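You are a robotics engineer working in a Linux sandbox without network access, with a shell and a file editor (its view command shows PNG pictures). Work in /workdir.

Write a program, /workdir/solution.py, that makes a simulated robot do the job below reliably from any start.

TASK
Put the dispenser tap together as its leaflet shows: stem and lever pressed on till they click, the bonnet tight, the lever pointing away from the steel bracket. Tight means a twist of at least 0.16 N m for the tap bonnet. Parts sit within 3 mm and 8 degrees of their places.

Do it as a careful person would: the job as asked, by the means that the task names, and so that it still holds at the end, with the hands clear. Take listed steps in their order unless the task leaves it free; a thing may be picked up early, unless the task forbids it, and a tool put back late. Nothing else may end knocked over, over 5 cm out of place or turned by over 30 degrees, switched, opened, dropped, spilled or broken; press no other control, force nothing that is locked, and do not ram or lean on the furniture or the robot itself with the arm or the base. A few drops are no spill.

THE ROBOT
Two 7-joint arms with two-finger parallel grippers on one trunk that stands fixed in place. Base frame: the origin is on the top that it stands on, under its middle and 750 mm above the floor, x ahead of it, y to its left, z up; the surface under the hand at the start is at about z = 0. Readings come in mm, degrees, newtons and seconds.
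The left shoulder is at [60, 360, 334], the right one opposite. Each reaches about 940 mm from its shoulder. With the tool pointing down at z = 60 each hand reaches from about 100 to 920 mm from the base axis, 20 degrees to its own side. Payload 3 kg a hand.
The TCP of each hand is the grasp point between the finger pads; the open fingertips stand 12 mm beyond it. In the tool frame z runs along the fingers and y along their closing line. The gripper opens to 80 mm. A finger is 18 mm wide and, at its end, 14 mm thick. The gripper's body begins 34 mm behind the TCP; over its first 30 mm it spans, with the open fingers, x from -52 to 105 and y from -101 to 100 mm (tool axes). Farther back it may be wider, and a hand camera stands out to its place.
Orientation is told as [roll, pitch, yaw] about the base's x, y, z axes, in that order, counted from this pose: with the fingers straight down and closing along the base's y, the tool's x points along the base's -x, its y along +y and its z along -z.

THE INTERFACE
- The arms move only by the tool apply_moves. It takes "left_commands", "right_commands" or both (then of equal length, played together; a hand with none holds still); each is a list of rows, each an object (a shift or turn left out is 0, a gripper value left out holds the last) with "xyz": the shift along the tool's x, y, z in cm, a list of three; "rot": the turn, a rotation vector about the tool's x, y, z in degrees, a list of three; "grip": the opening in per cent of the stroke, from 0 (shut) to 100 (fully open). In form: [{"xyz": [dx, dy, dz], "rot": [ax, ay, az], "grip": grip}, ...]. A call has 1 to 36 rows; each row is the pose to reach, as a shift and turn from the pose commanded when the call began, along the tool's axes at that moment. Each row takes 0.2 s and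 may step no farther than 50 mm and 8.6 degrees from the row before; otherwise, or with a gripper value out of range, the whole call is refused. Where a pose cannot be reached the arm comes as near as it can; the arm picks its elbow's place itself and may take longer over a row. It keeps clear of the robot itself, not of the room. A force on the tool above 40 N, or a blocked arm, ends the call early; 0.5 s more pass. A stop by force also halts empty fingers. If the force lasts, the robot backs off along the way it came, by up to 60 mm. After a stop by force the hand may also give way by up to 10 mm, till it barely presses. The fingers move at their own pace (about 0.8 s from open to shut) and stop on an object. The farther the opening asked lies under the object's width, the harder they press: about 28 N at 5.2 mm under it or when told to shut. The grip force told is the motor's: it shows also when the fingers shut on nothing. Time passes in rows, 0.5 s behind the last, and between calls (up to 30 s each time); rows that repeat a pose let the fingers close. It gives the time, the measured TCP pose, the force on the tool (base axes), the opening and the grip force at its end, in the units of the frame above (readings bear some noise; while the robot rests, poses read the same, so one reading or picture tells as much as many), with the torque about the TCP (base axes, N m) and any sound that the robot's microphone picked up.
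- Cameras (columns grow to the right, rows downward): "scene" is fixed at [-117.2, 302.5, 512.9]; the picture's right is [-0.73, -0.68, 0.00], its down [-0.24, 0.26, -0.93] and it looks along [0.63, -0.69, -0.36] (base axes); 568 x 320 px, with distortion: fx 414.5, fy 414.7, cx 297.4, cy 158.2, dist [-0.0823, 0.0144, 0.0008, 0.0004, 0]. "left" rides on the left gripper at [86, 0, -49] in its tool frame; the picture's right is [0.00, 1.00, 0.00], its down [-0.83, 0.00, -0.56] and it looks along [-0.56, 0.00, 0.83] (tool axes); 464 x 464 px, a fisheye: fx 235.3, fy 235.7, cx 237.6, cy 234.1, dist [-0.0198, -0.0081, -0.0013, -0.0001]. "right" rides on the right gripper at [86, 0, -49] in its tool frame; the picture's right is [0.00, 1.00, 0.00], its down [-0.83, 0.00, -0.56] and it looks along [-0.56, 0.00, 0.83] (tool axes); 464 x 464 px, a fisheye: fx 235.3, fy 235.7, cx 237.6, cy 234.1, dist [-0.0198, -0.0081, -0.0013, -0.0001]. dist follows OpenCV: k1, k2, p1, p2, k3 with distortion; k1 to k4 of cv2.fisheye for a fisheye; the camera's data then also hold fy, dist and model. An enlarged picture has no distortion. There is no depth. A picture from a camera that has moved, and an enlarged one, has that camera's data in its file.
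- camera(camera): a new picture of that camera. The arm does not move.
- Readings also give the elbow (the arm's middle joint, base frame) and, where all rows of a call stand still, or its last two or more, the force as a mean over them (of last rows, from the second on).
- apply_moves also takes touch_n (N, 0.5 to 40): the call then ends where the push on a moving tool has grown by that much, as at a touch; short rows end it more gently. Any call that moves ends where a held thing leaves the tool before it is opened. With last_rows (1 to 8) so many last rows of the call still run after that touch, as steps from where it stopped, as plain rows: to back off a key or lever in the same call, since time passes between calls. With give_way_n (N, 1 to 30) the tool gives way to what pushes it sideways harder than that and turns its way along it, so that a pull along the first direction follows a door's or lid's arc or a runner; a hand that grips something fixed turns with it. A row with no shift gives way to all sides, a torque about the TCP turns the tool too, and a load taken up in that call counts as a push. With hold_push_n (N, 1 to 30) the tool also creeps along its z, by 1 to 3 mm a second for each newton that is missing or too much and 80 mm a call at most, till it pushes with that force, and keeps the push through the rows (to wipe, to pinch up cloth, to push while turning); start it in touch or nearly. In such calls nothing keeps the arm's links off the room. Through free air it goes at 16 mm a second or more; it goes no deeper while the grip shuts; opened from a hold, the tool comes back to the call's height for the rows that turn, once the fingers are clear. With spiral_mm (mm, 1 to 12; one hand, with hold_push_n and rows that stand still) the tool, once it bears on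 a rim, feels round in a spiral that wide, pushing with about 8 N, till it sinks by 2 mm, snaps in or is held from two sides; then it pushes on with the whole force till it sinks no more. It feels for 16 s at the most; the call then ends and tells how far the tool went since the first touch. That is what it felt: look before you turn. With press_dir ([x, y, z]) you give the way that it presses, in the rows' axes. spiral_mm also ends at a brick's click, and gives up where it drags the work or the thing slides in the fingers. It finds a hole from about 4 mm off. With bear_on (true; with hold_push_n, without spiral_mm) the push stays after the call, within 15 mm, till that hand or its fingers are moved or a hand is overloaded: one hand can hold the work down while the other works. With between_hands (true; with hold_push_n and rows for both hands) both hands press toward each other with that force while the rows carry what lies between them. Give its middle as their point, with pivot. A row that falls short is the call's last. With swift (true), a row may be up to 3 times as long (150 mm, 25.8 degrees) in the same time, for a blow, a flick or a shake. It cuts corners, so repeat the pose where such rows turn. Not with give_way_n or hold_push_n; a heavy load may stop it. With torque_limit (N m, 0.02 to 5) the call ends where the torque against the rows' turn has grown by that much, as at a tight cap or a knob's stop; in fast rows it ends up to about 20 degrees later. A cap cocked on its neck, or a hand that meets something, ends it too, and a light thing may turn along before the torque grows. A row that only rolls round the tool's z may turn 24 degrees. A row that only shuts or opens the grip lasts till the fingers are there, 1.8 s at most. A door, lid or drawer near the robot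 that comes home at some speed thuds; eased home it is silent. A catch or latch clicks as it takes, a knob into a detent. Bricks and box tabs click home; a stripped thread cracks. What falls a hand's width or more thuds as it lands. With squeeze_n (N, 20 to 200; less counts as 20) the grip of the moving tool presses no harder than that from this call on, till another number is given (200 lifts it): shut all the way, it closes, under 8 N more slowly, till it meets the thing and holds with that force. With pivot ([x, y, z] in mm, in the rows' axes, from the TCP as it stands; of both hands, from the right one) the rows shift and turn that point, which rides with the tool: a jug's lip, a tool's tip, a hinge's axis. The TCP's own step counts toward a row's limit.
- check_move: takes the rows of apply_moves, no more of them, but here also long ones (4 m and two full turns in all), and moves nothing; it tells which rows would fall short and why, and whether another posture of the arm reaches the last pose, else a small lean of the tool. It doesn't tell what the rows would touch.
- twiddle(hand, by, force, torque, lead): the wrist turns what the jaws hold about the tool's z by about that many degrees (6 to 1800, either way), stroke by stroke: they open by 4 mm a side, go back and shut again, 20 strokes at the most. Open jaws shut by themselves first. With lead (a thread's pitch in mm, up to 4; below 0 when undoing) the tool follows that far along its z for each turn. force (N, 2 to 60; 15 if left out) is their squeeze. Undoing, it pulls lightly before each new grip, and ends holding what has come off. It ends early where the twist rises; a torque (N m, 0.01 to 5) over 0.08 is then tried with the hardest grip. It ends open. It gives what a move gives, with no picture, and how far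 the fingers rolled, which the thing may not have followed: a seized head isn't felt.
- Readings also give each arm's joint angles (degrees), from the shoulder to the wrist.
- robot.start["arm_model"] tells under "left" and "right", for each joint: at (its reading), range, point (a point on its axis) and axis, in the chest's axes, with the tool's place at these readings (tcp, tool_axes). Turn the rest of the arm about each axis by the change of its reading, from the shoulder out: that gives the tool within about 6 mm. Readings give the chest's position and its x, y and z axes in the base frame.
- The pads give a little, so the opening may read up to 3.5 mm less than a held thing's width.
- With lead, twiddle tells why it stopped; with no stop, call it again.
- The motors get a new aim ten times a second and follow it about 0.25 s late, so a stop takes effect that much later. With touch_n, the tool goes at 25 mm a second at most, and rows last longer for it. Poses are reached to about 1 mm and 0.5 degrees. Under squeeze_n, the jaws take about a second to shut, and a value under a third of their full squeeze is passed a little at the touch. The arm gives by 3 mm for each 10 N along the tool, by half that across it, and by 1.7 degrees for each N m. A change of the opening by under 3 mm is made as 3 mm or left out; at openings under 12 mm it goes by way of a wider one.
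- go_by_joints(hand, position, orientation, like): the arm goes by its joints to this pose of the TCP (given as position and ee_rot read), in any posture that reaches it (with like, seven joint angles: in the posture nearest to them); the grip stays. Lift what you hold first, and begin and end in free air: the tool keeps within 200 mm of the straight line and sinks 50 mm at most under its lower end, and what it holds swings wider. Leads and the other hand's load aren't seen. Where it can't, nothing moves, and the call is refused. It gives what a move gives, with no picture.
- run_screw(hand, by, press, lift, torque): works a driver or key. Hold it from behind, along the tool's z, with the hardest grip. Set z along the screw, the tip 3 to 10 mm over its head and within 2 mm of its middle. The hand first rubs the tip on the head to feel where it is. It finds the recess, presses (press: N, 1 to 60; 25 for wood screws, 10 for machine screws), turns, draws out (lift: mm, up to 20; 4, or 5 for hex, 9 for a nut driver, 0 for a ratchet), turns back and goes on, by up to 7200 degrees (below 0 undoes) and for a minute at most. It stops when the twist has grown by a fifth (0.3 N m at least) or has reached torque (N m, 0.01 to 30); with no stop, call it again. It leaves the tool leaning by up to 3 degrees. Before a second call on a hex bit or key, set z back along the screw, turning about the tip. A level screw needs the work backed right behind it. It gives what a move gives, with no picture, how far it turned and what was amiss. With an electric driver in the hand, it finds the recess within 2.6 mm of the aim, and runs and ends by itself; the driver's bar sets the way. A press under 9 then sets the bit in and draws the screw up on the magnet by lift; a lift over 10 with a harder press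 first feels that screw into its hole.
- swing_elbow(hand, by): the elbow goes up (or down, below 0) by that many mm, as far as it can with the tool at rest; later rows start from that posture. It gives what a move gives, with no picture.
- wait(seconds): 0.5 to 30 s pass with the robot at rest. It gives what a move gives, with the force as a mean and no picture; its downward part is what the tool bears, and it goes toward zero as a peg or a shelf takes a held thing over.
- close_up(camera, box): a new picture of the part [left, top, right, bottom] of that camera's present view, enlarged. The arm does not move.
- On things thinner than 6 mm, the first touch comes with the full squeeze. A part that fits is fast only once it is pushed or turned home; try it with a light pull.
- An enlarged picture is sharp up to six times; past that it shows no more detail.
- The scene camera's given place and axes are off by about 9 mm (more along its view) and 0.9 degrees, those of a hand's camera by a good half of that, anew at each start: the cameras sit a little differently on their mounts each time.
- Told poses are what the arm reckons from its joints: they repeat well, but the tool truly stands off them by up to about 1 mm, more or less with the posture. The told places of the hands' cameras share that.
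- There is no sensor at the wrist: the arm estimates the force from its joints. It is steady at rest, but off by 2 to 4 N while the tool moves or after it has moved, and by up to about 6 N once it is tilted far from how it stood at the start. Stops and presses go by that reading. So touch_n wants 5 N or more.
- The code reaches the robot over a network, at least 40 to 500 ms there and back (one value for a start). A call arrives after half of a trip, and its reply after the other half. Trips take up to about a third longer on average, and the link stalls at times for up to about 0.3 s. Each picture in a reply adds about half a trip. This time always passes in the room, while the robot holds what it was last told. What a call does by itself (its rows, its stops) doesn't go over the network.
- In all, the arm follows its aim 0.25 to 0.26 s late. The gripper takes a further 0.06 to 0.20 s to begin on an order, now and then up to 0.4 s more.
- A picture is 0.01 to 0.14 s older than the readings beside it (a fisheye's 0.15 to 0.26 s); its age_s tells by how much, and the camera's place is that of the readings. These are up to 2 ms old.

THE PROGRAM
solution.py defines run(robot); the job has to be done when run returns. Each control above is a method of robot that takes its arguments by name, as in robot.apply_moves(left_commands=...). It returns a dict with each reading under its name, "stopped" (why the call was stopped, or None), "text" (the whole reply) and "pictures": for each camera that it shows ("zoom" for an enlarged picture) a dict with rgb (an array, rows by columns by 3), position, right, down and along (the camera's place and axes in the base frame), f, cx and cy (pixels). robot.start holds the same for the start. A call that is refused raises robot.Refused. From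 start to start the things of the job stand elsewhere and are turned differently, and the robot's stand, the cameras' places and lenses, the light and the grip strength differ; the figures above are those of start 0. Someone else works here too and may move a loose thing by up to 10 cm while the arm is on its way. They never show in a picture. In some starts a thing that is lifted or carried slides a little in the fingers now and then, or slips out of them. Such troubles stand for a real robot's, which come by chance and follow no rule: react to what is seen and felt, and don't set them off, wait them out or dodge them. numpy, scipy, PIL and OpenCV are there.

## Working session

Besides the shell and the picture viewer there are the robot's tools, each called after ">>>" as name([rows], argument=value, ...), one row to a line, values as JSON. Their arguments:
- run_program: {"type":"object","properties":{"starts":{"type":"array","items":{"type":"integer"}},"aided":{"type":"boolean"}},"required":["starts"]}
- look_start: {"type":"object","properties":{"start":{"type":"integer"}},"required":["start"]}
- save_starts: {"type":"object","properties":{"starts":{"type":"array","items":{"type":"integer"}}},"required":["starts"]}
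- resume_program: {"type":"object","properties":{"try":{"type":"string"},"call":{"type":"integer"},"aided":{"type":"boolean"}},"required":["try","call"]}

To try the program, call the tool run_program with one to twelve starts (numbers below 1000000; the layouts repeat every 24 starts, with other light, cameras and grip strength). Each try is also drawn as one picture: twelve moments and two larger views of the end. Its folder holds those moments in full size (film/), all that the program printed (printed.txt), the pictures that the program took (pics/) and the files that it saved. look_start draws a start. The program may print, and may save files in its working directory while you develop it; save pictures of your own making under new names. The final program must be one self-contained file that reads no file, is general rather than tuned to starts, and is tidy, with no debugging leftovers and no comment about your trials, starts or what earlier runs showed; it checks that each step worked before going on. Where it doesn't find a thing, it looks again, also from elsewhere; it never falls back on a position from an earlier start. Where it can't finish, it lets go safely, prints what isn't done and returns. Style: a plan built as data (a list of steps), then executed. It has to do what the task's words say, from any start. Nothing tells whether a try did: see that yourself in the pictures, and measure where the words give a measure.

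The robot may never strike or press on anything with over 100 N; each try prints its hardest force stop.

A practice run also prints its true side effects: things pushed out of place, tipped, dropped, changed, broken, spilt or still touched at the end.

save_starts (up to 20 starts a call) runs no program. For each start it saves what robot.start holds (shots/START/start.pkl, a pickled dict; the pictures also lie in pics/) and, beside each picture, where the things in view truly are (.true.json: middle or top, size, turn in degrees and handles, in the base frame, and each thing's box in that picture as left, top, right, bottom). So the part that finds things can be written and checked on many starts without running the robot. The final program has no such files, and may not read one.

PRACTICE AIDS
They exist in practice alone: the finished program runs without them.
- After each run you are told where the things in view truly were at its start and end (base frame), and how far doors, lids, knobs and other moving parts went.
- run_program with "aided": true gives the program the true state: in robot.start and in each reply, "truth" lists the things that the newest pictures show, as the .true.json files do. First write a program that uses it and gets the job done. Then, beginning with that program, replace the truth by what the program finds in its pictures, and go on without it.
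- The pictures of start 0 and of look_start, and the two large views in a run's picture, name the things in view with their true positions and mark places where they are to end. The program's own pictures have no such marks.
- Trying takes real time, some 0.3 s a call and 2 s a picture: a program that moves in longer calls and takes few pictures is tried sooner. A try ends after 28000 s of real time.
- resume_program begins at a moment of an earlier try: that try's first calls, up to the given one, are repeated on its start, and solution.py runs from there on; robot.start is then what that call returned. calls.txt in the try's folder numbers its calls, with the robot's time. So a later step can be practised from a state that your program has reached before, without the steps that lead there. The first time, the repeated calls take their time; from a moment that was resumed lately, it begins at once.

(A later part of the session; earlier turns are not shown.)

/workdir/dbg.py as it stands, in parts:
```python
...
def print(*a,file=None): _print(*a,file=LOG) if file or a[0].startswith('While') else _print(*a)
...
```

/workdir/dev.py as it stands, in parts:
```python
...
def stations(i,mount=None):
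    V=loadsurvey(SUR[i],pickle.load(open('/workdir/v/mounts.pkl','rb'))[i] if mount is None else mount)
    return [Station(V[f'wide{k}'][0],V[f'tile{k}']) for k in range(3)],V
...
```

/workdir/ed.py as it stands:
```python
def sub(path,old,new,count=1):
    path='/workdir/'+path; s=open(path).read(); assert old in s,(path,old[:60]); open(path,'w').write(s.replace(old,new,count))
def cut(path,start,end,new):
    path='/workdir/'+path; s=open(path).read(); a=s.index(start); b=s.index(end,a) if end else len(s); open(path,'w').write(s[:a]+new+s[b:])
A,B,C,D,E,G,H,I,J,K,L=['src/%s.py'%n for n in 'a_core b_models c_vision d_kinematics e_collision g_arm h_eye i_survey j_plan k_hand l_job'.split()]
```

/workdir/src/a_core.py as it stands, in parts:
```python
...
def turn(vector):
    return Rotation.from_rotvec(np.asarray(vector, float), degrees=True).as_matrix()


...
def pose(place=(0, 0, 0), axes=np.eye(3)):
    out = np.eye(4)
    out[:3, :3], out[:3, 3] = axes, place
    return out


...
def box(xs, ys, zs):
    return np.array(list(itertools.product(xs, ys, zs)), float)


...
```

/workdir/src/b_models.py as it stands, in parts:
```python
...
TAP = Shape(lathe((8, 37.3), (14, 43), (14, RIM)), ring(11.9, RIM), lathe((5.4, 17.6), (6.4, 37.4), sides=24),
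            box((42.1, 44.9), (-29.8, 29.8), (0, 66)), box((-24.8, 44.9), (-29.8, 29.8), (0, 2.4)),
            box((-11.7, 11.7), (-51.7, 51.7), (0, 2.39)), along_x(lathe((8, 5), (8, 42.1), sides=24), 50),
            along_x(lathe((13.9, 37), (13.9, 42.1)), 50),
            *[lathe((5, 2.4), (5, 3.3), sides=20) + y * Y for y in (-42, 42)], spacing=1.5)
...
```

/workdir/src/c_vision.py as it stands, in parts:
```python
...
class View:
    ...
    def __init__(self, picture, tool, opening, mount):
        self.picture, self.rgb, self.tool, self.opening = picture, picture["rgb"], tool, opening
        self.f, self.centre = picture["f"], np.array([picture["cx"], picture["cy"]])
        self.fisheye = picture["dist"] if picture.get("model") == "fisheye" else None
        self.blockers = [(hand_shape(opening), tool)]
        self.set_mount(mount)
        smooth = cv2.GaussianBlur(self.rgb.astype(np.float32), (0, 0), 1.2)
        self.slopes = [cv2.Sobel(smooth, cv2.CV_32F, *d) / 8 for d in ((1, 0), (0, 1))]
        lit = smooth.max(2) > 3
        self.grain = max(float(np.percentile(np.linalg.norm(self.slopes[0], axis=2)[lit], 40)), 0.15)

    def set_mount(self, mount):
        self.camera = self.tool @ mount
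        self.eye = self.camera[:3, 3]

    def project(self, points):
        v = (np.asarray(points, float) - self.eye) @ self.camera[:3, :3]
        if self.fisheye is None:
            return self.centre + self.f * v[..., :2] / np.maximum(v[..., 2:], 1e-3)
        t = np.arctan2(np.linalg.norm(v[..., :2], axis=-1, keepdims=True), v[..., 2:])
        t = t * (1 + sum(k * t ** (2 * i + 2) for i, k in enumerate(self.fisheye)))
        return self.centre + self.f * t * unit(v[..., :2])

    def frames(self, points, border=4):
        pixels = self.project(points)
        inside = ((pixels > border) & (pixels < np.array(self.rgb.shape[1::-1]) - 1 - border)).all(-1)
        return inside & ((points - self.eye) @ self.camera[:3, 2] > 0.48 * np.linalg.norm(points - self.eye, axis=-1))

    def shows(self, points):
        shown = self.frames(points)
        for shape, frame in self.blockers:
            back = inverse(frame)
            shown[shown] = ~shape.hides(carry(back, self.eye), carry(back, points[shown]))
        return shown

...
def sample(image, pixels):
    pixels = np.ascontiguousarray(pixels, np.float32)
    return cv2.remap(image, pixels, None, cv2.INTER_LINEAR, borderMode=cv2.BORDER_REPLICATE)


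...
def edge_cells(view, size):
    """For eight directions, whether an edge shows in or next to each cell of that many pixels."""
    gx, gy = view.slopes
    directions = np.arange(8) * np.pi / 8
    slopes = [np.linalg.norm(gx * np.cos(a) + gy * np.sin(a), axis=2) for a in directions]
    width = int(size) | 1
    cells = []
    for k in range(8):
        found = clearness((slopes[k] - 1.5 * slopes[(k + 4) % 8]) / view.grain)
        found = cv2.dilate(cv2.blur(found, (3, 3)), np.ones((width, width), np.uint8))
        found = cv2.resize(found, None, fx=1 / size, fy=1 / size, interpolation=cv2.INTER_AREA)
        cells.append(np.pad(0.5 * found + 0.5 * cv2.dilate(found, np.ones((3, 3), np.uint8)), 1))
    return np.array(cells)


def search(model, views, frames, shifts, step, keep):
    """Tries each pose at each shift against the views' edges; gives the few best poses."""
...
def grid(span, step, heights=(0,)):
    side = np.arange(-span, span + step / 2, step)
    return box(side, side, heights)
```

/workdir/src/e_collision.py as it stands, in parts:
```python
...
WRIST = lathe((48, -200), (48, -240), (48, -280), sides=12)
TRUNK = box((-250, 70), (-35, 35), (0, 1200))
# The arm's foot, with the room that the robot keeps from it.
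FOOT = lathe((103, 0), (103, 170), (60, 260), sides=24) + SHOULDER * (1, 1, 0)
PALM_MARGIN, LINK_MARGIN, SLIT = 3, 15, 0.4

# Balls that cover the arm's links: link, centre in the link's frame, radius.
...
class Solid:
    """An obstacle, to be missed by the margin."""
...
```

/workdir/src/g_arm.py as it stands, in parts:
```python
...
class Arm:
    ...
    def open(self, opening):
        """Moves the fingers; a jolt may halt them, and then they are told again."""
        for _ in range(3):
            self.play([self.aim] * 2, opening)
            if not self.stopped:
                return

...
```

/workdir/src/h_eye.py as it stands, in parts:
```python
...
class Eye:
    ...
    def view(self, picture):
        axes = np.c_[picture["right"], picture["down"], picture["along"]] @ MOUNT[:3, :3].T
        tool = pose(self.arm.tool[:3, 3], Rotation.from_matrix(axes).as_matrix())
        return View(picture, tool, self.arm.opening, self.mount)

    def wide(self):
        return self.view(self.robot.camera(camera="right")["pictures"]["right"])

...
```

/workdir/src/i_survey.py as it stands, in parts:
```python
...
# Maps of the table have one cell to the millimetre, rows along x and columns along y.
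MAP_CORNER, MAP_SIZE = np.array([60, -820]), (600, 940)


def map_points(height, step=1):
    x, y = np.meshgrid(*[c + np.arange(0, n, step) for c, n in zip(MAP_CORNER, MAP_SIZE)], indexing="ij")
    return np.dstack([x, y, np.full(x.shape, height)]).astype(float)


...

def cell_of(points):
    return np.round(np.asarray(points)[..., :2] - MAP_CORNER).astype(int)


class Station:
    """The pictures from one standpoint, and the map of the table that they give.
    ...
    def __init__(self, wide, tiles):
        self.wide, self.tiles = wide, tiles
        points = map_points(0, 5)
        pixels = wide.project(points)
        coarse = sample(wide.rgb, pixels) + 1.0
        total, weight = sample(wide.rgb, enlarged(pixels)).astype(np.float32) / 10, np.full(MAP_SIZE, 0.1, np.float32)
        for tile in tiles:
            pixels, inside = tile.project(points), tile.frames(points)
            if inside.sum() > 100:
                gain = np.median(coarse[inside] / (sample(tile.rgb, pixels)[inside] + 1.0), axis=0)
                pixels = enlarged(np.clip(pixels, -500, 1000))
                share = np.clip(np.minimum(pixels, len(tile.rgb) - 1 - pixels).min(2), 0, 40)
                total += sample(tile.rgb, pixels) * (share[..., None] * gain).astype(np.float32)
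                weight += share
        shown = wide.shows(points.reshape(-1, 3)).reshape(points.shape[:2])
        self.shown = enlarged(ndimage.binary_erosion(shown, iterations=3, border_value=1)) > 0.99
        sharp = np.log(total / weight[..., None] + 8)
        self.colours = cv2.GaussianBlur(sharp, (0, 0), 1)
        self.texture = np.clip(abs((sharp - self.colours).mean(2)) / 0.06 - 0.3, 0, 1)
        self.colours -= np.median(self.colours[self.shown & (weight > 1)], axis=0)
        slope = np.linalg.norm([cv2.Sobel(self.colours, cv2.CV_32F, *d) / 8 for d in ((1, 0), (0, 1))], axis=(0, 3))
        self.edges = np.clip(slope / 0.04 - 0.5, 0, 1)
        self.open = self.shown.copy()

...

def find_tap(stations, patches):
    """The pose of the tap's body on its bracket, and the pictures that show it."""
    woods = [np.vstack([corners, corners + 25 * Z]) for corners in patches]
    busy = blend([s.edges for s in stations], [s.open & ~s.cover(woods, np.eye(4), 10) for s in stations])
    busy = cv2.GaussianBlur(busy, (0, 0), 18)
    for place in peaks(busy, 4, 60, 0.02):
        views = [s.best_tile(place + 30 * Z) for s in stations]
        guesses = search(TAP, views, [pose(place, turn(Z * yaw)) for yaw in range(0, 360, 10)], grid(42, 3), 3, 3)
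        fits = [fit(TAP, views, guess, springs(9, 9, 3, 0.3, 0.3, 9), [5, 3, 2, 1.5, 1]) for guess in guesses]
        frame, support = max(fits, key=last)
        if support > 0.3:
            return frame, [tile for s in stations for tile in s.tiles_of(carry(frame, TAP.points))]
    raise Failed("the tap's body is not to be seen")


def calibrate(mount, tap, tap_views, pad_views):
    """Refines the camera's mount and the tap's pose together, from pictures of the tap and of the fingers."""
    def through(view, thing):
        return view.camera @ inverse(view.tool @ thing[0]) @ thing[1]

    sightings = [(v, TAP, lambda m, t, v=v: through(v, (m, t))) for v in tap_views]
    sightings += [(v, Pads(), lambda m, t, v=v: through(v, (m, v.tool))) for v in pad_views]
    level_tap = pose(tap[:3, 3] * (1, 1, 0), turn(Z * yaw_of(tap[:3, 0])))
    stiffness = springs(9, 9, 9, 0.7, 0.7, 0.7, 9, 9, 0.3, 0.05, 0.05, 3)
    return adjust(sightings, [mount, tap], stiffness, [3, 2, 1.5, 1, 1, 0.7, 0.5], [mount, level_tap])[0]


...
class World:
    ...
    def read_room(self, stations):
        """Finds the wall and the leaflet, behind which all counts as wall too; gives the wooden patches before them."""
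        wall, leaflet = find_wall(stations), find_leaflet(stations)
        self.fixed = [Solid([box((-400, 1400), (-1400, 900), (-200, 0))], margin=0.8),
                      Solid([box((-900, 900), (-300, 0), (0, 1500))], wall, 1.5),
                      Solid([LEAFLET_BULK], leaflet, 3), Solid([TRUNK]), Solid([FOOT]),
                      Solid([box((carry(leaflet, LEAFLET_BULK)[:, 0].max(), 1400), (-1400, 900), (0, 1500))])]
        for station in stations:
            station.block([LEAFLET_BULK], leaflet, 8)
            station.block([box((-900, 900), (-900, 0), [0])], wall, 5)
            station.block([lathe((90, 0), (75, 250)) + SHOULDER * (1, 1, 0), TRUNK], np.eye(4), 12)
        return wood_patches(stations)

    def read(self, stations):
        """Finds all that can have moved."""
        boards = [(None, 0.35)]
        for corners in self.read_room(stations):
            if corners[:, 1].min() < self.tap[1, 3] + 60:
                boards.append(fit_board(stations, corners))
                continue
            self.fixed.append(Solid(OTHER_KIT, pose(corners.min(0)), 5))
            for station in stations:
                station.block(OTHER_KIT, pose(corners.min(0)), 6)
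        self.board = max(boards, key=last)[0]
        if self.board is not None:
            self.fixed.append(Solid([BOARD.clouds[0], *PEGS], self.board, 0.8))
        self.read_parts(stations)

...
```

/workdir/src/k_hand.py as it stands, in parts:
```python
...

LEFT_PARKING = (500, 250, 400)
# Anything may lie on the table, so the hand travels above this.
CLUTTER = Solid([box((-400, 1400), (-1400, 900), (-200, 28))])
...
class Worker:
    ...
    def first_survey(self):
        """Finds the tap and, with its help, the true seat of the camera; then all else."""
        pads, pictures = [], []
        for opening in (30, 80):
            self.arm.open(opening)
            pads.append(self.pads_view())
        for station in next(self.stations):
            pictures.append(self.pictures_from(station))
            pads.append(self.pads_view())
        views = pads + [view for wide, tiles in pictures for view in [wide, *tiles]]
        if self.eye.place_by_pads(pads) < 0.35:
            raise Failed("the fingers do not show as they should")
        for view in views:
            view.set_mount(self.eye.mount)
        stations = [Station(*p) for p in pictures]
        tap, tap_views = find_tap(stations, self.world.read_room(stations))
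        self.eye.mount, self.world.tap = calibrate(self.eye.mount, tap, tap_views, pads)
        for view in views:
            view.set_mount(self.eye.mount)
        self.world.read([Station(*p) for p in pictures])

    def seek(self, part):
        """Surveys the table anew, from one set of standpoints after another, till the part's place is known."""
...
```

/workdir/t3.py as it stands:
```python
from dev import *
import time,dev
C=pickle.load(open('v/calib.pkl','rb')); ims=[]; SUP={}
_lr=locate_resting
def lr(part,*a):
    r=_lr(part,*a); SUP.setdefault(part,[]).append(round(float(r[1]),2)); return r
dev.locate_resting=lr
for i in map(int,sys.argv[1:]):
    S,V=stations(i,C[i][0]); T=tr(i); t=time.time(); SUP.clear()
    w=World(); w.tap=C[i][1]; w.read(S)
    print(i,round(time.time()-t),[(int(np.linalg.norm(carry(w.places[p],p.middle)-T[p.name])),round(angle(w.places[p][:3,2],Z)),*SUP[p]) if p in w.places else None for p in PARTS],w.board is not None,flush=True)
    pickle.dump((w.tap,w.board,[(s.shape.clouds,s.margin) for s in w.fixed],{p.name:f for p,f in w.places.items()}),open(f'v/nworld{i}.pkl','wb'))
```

```bash
cd /workdir && cat > e5.py <<'EOF'
from ed import *
cut(C,'        smooth = cv2.GaussianBlur(self.rgb','    def set_mount','''
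    @functools.cached_property
    def slopes(self):
        """How fast each colour changes along rows and along columns, in hundredths of a level to the pixel."""
        smooth = cv2.GaussianBlur(self.rgb.astype(np.float32), (0, 0), 1.2)
        return [(cv2.Sobel(smooth, cv2.CV_32F, *d) * 100 / 8).round().astype(np.int16) for d in ((1, 0), (0, 1))]

    @functools.cached_property
    def grain(self):
        lit = cv2.GaussianBlur(self.rgb, (0, 0), 1.2).max(2) > 3
        return max(float(np.percentile(np.linalg.norm(self.slopes[0][lit], axis=1), 40)), 15)

''')
sub(C,'''    gx, gy = view.slopes
    directions = np.arange(8) * np.pi / 8
''','''    gx, gy = view.slopes
    directions = np.arange(8, dtype=np.float32) * np.pi / 8
''')
cut(I,'def map_points(height','def cell_of','''COARSE_MAP = np.dstack(np.mgrid[:MAP_SIZE[0]:5, :MAP_SIZE[1]:5, :1][..., 0]) + np.r_[MAP_CORNER, 0.0]


def enlarged(coarse):
    """A map of every fifth cell, drawn out to all cells."""
    return cv2.warpAffine(coarse.astype(np.float32), 5 * np.eye(2, 3), MAP_SIZE[::-1], borderMode=cv2.BORDER_REPLICATE)


''')
sub(I,'''MAP_CORNER, MAP_SIZE = np.array([60, -820]), (600, 940)


COARSE''','''MAP_CORNER, MAP_SIZE = np.array([60, -820]), (600, 940)
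COARSE''')
cut(I,'        points = map_points(0, 5)','        self.shown = enlarged','''        pixels = wide.project(COARSE_MAP)
        coarse = sample(wide.rgb, pixels) + 1.0
        total, weight = sample(wide.rgb, enlarged(pixels)).astype(np.float32) / 10, np.full(MAP_SIZE, 0.1, np.float32)
        for tile in tiles:
            pixels, inside = tile.project(COARSE_MAP), tile.frames(COARSE_MAP)
            if inside.sum() > 100:
                gain = np.median(coarse[inside] / (sample(tile.rgb, pixels)[inside] + 1.0), axis=0)
                pixels = enlarged(np.clip(pixels, -500, 1000))
                share = np.clip(np.minimum(pixels, len(tile.rgb) - 1 - pixels).min(2), 0, 40)
                total += sample(tile.rgb, pixels) * share[..., None] * gain.astype(np.float32)
                weight += share
        shown = wide.shows(COARSE_MAP.reshape(-1, 3)).reshape(COARSE_MAP.shape[:2])
''')
sub(K,'''        stations = [Station(*p) for p in pictures]
        tap, tap_views = find_tap(stations, self.world.read_room(stations))
''','''        tap, tap_views = self.world.find_tap([Station(*p) for p in pictures])
''') if 0 else None
sub(K,'''        self.world.read([Station(*p) for p in pictures])

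    def seek''','''        stations.clear()
        self.world.read([Station(*p) for p in pictures])

    def seek''')
EOF
python3 e5.py; grep -n "map_points" src/*.py; sed -i 's/^st2=/st.clear(); st2=/' t30.py; python3 t30.py; python3 - <<'EOF'
import sys; sys.path.insert(0,'/workdir')
from dev import *
print(COARSE_MAP.shape,COARSE_MAP[0,0],COARSE_MAP[1,0],COARSE_MAP[-1,-1])
a=enlarged(COARSE_MAP[...,:2]); print(a.shape,a[7,13],a[333,777],a[599,939])
EOF
```

```text
start 10 10
np cv2 42 42
scipy 77 78
src 93 89
views 105 105
stations 214 188
room 214 193
tap 214 194
stations2 237 212
read 237 224
del 237 194
seal cup 237 197
stem 237 197
spring 237 198
bonnet 237 198
lever 237 198
(120, 188, 3) [  60. -820.    0.] [  65. -820.    0.] [655. 115.   0.]
(600, 940, 2) [  67.03 -807.03] [392.97 -42.97] [655. 115.]
```

```bash
cd /workdir && export OMP_NUM_THREADS=1 OPENBLAS_NUM_THREADS=1; (python3 t3.py 0 2 4 6 8 10 12 14 16 18 20 22 > v/t3a.txt 2>&1 &) ; python3 t3.py 1 3 5 7 9 11 13 15 17 19 21 23 > v/t3b.txt 2>&1; sleep 8; cat v/t3a.txt v/t3b.txt | cut -c1-150; sed -n '/def first_survey/,/def seek/p' src/k_hand.py
```

```text
0 6 [(0, 0, 0.86), (0, 98, 0.62), (0, 0, 0.66), (0, 0, 0.19, 0.93), (0, 22, 0.76)] True
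2 6 [(1, 0, 0.72), (1, 98, 0.68), (1, 0, 0.61), (1, 0, 0.28, 0.79), (0, 22, 0.72)] True
4 5 [(0, 0, 0.9), (0, 98, 0.7), (1, 0, 0.74), (0, 0, 0.87), (0, 22, 0.72)] True
6 4 [(0, 0, 0.85), (0, 98, 0.62), (1, 0, 0.7), (0, 0, 0.87), (0, 22, 0.77)] True
8 5 [(0, 0, 0.83), (0, 98, 0.68), (1, 0, 0.64), (0, 0, 0.91), (0, 22, 0.78)] True
10 9 [(2, 0, 0.88), (5, 92, 0.48, 0.31, 0.48), (2, 0, 0.6), (1, 0, 0.84), (2, 22, 0.71)] True
12 12 [(2, 0, 0.82), (2, 98, 0.6), (2, 0, 0.62), (2, 34, 0.43, 0.25, 0.18, 0.43, 0.38, 0.4), (1, 3, 0.7)] True
14 5 [(1, 0, 0.89), (0, 98, 0.35, 0.59), (1, 0, 0.73), (0, 0, 0.27, 0.86), (1, 22, 0.77)] True
16 4 [(0, 0, 0.85), (0, 98, 0.67), (2, 0, 0.66), (1, 0, 0.25, 0.82), (1, 22, 0.77)] True
18 5 [(1, 0, 0.82), (1, 98, 0.41, 0.64), (2, 0, 0.65), (1, 0, 0.92), (1, 3, 0.75)] True
20 4 [(1, 0, 0.72), (0, 98, 0.54), (1, 0, 0.65), (0, 0, 0.83), (0, 22, 0.7)] True
22 4 [(0, 0, 0.83), (1, 98, 0.64), (1, 0, 0.59), (1, 0, 0.88), (1, 22, 0.68)] True
1 5 [(0, 0, 0.78), (0, 98, 0.62), (0, 0, 0.67), (0, 0, 0.82), (2, 22, 0.62)] True
3 6 [(0, 0, 0.87), (0, 98, 0.63), (0, 0, 0.66), (0, 0, 0.87), (1, 4, 0.7)] True
5 5 [(0, 0, 0.85), (1, 98, 0.68), (2, 0, 0.66), (1, 0, 0.86), (1, 22, 0.78)] True
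7 6 [(1, 0, 0.82), (1, 98, 0.3, 0.56), (2, 0, 0.62), (1, 0, 0.84), (1, 22, 0.67)] True
9 44 [(0, 0, 0.89), (0, 98, 0.65), (0, 0, 0.72), (0, 0, 0.92), (1, 46, 0.37, 0.37, 0.29, 0.33, 0.33)] True
11 4 [(1, 0, 0.74), (2, 98, 0.61), (0, 0, 0.23, 0.65), (1, 0, 0.65), (2, 22, 0.73)] True
13 4 [(0, 0, 0.88), (1, 98, 0.6), (2, 0, 0.66), (2, 0, 0.73), (1, 22, 0.7)] True
15 4 [(1, 0, 0.91), (1, 98, 0.65), (1, 0, 0.59), (1, 0, 0.25, 0.93), (0, 22, 0.76)] True
17 5 [(0, 0, 0.78), (0, 98, 0.42, 0.67), (1, 0, 0.62), (1, 0, 0.82), (0, 4, 0.69)] True
19 4 [(0, 0, 0.84), (1, 98, 0.64), (1, 0, 0.7), (0, 0, 0.23, 0.91), (0, 22, 0.79)] True
21 5 [(1, 0, 0.84), (1, 98, 0.67), (1, 0, 0.64), (1, 0, 0.29, 0.9), (0, 22, 0.82)] True
23 6 [(0, 0, 0.85), (0, 98, 0.32, 0.68), (1, 0, 0.61), (0, 0, 0.84), (0, 22, 0.76)] True
    def first_survey(self):
        """Finds the tap and, with its help, the true seat of the camera; then all else."""
        pads, pictures = [], []
        for opening in (30, 80):
            self.arm.open(opening)
            pads.append(self.pads_view())
        for station in next(self.stations):
            pictures.append(self.pictures_from(station))
            pads.append(self.pads_view())
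        views = pads + [view for wide, tiles in pictures for view in [wide, *tiles]]
        if self.eye.place_by_pads(pads) < 0.35:
            raise Failed("the fingers do not show as they should")
        for view in views:
            view.set_mount(self.eye.mount)
        stations = [Station(*p) for p in pictures]
        tap, tap_views = find_tap(stations, self.world.read_room(stations))
        self.eye.mount, self.world.tap = calibrate(self.eye.mount, tap, tap_views, pads)
        for view in views:
            view.set_mount(self.eye.mount)
        stations.clear()
        self.world.read([Station(*p) for p in pictures])

    def seek(self, part):
```

```bash
cd /workdir && grep -n -B14 -A6 "took another posture" runs/040_start138/log.txt | sed 's/  */ /g' | cut -c1-220;  grep -n -B8 -A4 "cannot get there" runs/040_start126/log.txt | sed 's/  */ /g' | cut -c1-260
```

```text
99- o8 look stem mid [ 502.7 -492.6 6.1] tilt 98.4 az 13 yaw -167.1 sup 0.82 TRUE [502.0, -493.0, 6.0] tilt 98
100-#122 t161 ap 5 tou=7 [ 502.8 -490.6 25.8] F [ 0.2 -1.1 -0.1] 0.18 op 49.3 0 
101-#123 t162 ap 4 tou=7 [ 502. -491.7 19.3] F [ 1.4 -0.7 1.3] 0.09 op 49.3 0 
102-#124 t163 ap 3 tou=7 [ 503.6 -492. 14.5] F [ 0.7 -0.8 0.9] 0.07 op 49.3 0 
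103-#125 t165 ap 2 [ 503.2 -491.8 14. ] F [ 0.2 -0.8 0.5] 0.07 op 37.7 29 
104- o9 held stem mid [ 503.1 -492.5 7.4] tilt 96.4 az 13 yaw -168.2 sup 0.78 point [ 0.4 -0.1 5.1] moved [ 0.1 -0.1 -1.2] [-2. 0.4 0.6] TRUE [503.0, -493.0, 7.0] tilt 96
105-#127 t168 ap 9 [ 502.8 -491.7 59.8] F [ 0.2 -0.6 -0.9] -0.12 op 37.7 29 
106-LAY_DOWN call 127
107-#128 t179 go [ 482.3 -491.5 67. ] [31,22,-41,146,30,20,53] F [ 0.9 -1.3 -1.1] -0.13 op 37.7 29 dev 2 
108-#129 t180 go [ 476.2 -480. 109.3] [36,11,-49,149,16,26,63] F [ 0.7 -0.2 0.2] -0.08 op 37.7 29 dev 1 
109-#130 t181 go [ 443.1 -483.9 97.4] [37,9,-51,156,13,19,63] F [ 0.6 -0.4 0.2] -0.07 op 37.7 30 dev 3 
110-#131 t183 go [ 416. -472.8 114.3] [80,16,-88,158,5,27,67] F [-0.6 -0.8 0.1] -0.09 op 37.7 29 dev 2 
111-#132 t185 go [ 408.5 -454.9 166.7] [118,20,-122,161,-9,35,75] F [ 1.3 -0.9 0.1] -0.18 op 37.7 29 dev 1 
112-#133 t187 go [ 399.4 -419.6 212.8] [132,36,-127,165,6,40,62] F [ 0.3 0.3 -1.3] 0.07 op 37.7 29 dev 31 
113:While trying to put the stem into the seal cup: the arm took another posture than it should
114-LAY_DOWN call 133
115-#134 t197 go [ 450.2 -372.7 182.3] [120,32,-104,160,-20,28,62] F [ 0.4 -0.8 -1. ] 0.11 op 37.7 29 dev 3 
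116-#135 t199 go [ 466.1 -261.2 131.6] [108,24,-85,156,-53,18,66] F [ 0. -1.1 -1.5] 0.19 op 37.7 29 dev 1 
117-#136 t200 go [ 417. -131.9 98.9] [94,16,-61,151,-86,10,70] F [ 0.6 -1.7 -0.6] -0.07 op 37.7 29 dev 3 
118-#137 t202 go [ 331.1 -122.6 76.5] [92,13,-56,156,-98,3,64] F [ 0.5 -0.8 -0.1] 0.2 op 37.7 29 dev 1 
119-#138 t203 go [ 220.3 -110.9 58.1] [74,20,-30,148,-135,-19,64] F [ 0. -2.1 -0.3] -0.01 op 37.7 29 dev 5 
90-REFUSED go_by_joints it found no way there; nothing moved [-55.7 33.8 128.1 117.3 9.7 31.2 52.3]
91-REFUSED go_by_joints it found no way there; nothing moved [-56.3 17.4 108.7 115.2 1.4 27.8 52.6]
92-#93 t136 go [565.3 69.8 480. ] [-56,10,99,114,-4,26,54] F [-1.6 1.2 -0.2] -0.41 op 5.9 26 dev 1 
93-REFUSED go_by_joints it found no way there; nothing moved [-56.3 17.4 108.7 115.2 1.4 27.8 52.6]
94-#94 t139 ap 10 [486.8 126. 506.9] F [ 0. 1.3 -0.2] -0.27 op 5.9 27 
95-REFUSED go_by_joints it found no way there; nothing moved [-55.7 33.8 128.1 117.3 9.7 31.2 52.3]
96-REFUSED go_by_joints it found no way there; nothing moved [-55.1 26.5 117.8 116.2 3.9 29.6 53.5]
97-#95 t140 ap 10 [474.1 130.9 515. ] F [ 0.6 1.7 -0.1] -0.19 op 5.9 27 right hand out of reach, approached as far as the arm can: row 2 (row 2: the arm would meet the other arm; short by 7.0 mm and 1.0 degrees)
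98:While trying to put the stem into the seal cup: the arm cannot get there
99-#96 t144 go [ 571.9 -224. 321.5] [-89,34,101,133,0,43,56] F [-0.8 0.6 0.5] -0.11 op 5.9 26 dev 1 
100-#97 t146 go [ 419.4 -404.2 213.7] [-124,48,93,150,2,58,57] F [0.1 1.6 1. ] -0.23 op 5.9 27 dev 2 
101-#98 t148 go [ 281.4 -385.2 229.6] [-158,62,85,168,3,72,58] F [-1.6 2.4 -0.6] -0.59 op 5.9 26 dev 2 
102-#99 t150 go [ 334.3 -422.6 117.1] [-144,76,52,159,0,52,51] F [-1.6 1.9 -0.8] -0.61 op 5.9 27 dev 4 
```

```bash
cd /workdir && cat > e6.py <<'EOF'
from ed import *
sub(E,'''TRUNK = box((-250, 70), (-35, 35), (0, 1200))
''','''TRUNK = box((-250, 70), (-35, 35), (0, 1200))
# Where the left hand waits, and the room that its arm then takes.
LEFT_PARKING = (500, 250, 400)
LEFT_ARM = box((-100, 680), (110, 900), (330, 1200))
''')
sub(K,'LEFT_PARKING = (500, 250, 400)\n','')
sub(I,'Solid([TRUNK]), Solid([FOOT]),','Solid([TRUNK]), Solid([FOOT]), Solid([LEFT_ARM]),')
cut(K,'''        for view in views:
            view.set_mount(self.eye.mount)
        stations = [Station''','''    def seek''','''        self.eye.mount, self.world.tap = calibrate(self.eye.mount, *self.world.find_tap(mapped()), pads)
        self.world.read(mapped())

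''')
cut(K,'''        pads, pictures = [], []
        for opening in (30, 80):''','''        for opening in (30, 80):''','''        def mapped():
            for view in pads + [view for wide, tiles in pictures for view in [wide, *tiles]]:
                view.set_mount(self.eye.mount)
            return [Station(*p) for p in pictures]

        pads, pictures = [], []
''')
sub(K,'''        views = pads + [view for wide, tiles in pictures for view in [wide, *tiles]]
''','')
sub(I,'''    def read(self, stations):
''','''    def find_tap(self, stations):
        return find_tap(stations, self.read_room(stations))

    def read(self, stations):
''')
EOF
python3 e6.py; sed -n '/def first_survey/,/def seek/p' src/k_hand.py; ./mk.sh dbg.py
```

```text
    def first_survey(self):
        """Finds the tap and, with its help, the true seat of the camera; then all else."""
        def mapped():
            for view in pads + [view for wide, tiles in pictures for view in [wide, *tiles]]:
                view.set_mount(self.eye.mount)
            return [Station(*p) for p in pictures]

        pads, pictures = [], []
        for opening in (30, 80):
            self.arm.open(opening)
            pads.append(self.pads_view())
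        for station in next(self.stations):
            pictures.append(self.pictures_from(station))
            pads.append(self.pads_view())
        if self.eye.place_by_pads(pads) < 0.35:
            raise Failed("the fingers do not show as they should")
        self.eye.mount, self.world.tap = calibrate(self.eye.mount, *self.world.find_tap(mapped()), pads)
        self.world.read(mapped())

    def seek(self, part):
```

```bash
cd /workdir && cat > e7.py <<'EOF'
from ed import *
s=open('/workdir/'+I).read()
a=s.index('def find_tap(stations, patches):'); b=s.index('def calibrate(')
body=s[a:b].rstrip('\n'); s=s[:a]+s[b:]
body=body.replace('def find_tap(stations, patches):','def find_tap(self, stations):').replace('for corners in patches]','for corners in self.read_room(stations)]')
body=body.replace('''        guesses = search(TAP, views, [pose(place, turn(Z * yaw)) for yaw in range(0, 360, 10)], grid(42, 3), 3, 3)''','''        guesses = [pose(place, turn(Z * yaw)) for yaw in range(0, 360, 10)]
        guesses = search(TAP, views, guesses, grid(42, 3), 3, 3)''')
body='\n'.join('    '+l for l in body.split('\n'))+'\n'
s=s.replace('''    def find_tap(self, stations):
        return find_tap(stations, self.read_room(stations))
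''',body)
open('/workdir/'+I,'w').write(s)
EOF
python3 e7.py; sed -n '/def read_room/,/def levels/p' src/i_survey.py; awk 'length>120 {print FILENAME":"FNR": "$0}' src/*.py; ./mk.sh dbg.py
```

```text
    def read_room(self, stations):
        """Finds the wall and the leaflet, behind which all counts as wall too; gives the wooden patches before them."""
        wall, leaflet = find_wall(stations), find_leaflet(stations)
        self.fixed = [Solid([box((-400, 1400), (-1400, 900), (-200, 0))], margin=0.8),
                      Solid([box((-900, 900), (-300, 0), (0, 1500))], wall, 1.5),
                      Solid([LEAFLET_BULK], leaflet, 3), Solid([TRUNK]), Solid([FOOT]), Solid([LEFT_ARM]),
                      Solid([box((carry(leaflet, LEAFLET_BULK)[:, 0].max(), 1400), (-1400, 900), (0, 1500))])]
        for station in stations:
            station.block([LEAFLET_BULK], leaflet, 8)
            station.block([box((-900, 900), (-900, 0), [0])], wall, 5)
            station.block([lathe((90, 0), (75, 250)) + SHOULDER * (1, 1, 0), TRUNK], np.eye(4), 12)
        return wood_patches(stations)

    def find_tap(self, stations):
        """The pose of the tap's body on its bracket, and the pictures that show it."""
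        woods = [np.vstack([corners, corners + 25 * Z]) for corners in self.read_room(stations)]
        busy = blend([s.edges for s in stations], [s.open & ~s.cover(woods, np.eye(4), 10) for s in stations])
        busy = cv2.GaussianBlur(busy, (0, 0), 18)
        for place in peaks(busy, 4, 60, 0.02):
            views = [s.best_tile(place + 30 * Z) for s in stations]
            guesses = [pose(place, turn(Z * yaw)) for yaw in range(0, 360, 10)]
            guesses = search(TAP, views, guesses, grid(42, 3), 3, 3)
            fits = [fit(TAP, views, guess, springs(9, 9, 3, 0.3, 0.3, 9), [5, 3, 2, 1.5, 1]) for guess in guesses]
            frame, support = max(fits, key=last)
            if support > 0.3:
                return frame, [tile for s in stations for tile in s.tiles_of(carry(frame, TAP.points))]
        raise Failed("the tap's body is not to be seen")

    def read(self, stations):
        """Finds all that can have moved."""
        boards = [(None, 0.35)]
        for corners in self.read_room(stations):
            if corners[:, 1].min() < self.tap[1, 3] + 60:
                boards.append(fit_board(stations, corners))
                continue
            self.fixed.append(Solid(OTHER_KIT, pose(corners.min(0)), 5))
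            for station in stations:
                station.block(OTHER_KIT, pose(corners.min(0)), 6)
        self.board = max(boards, key=last)[0]
        if self.board is not None:
            self.fixed.append(Solid([BOARD.clouds[0], *PEGS], self.board, 0.8))
        self.read_parts(stations)

    def levels(self, place):
```

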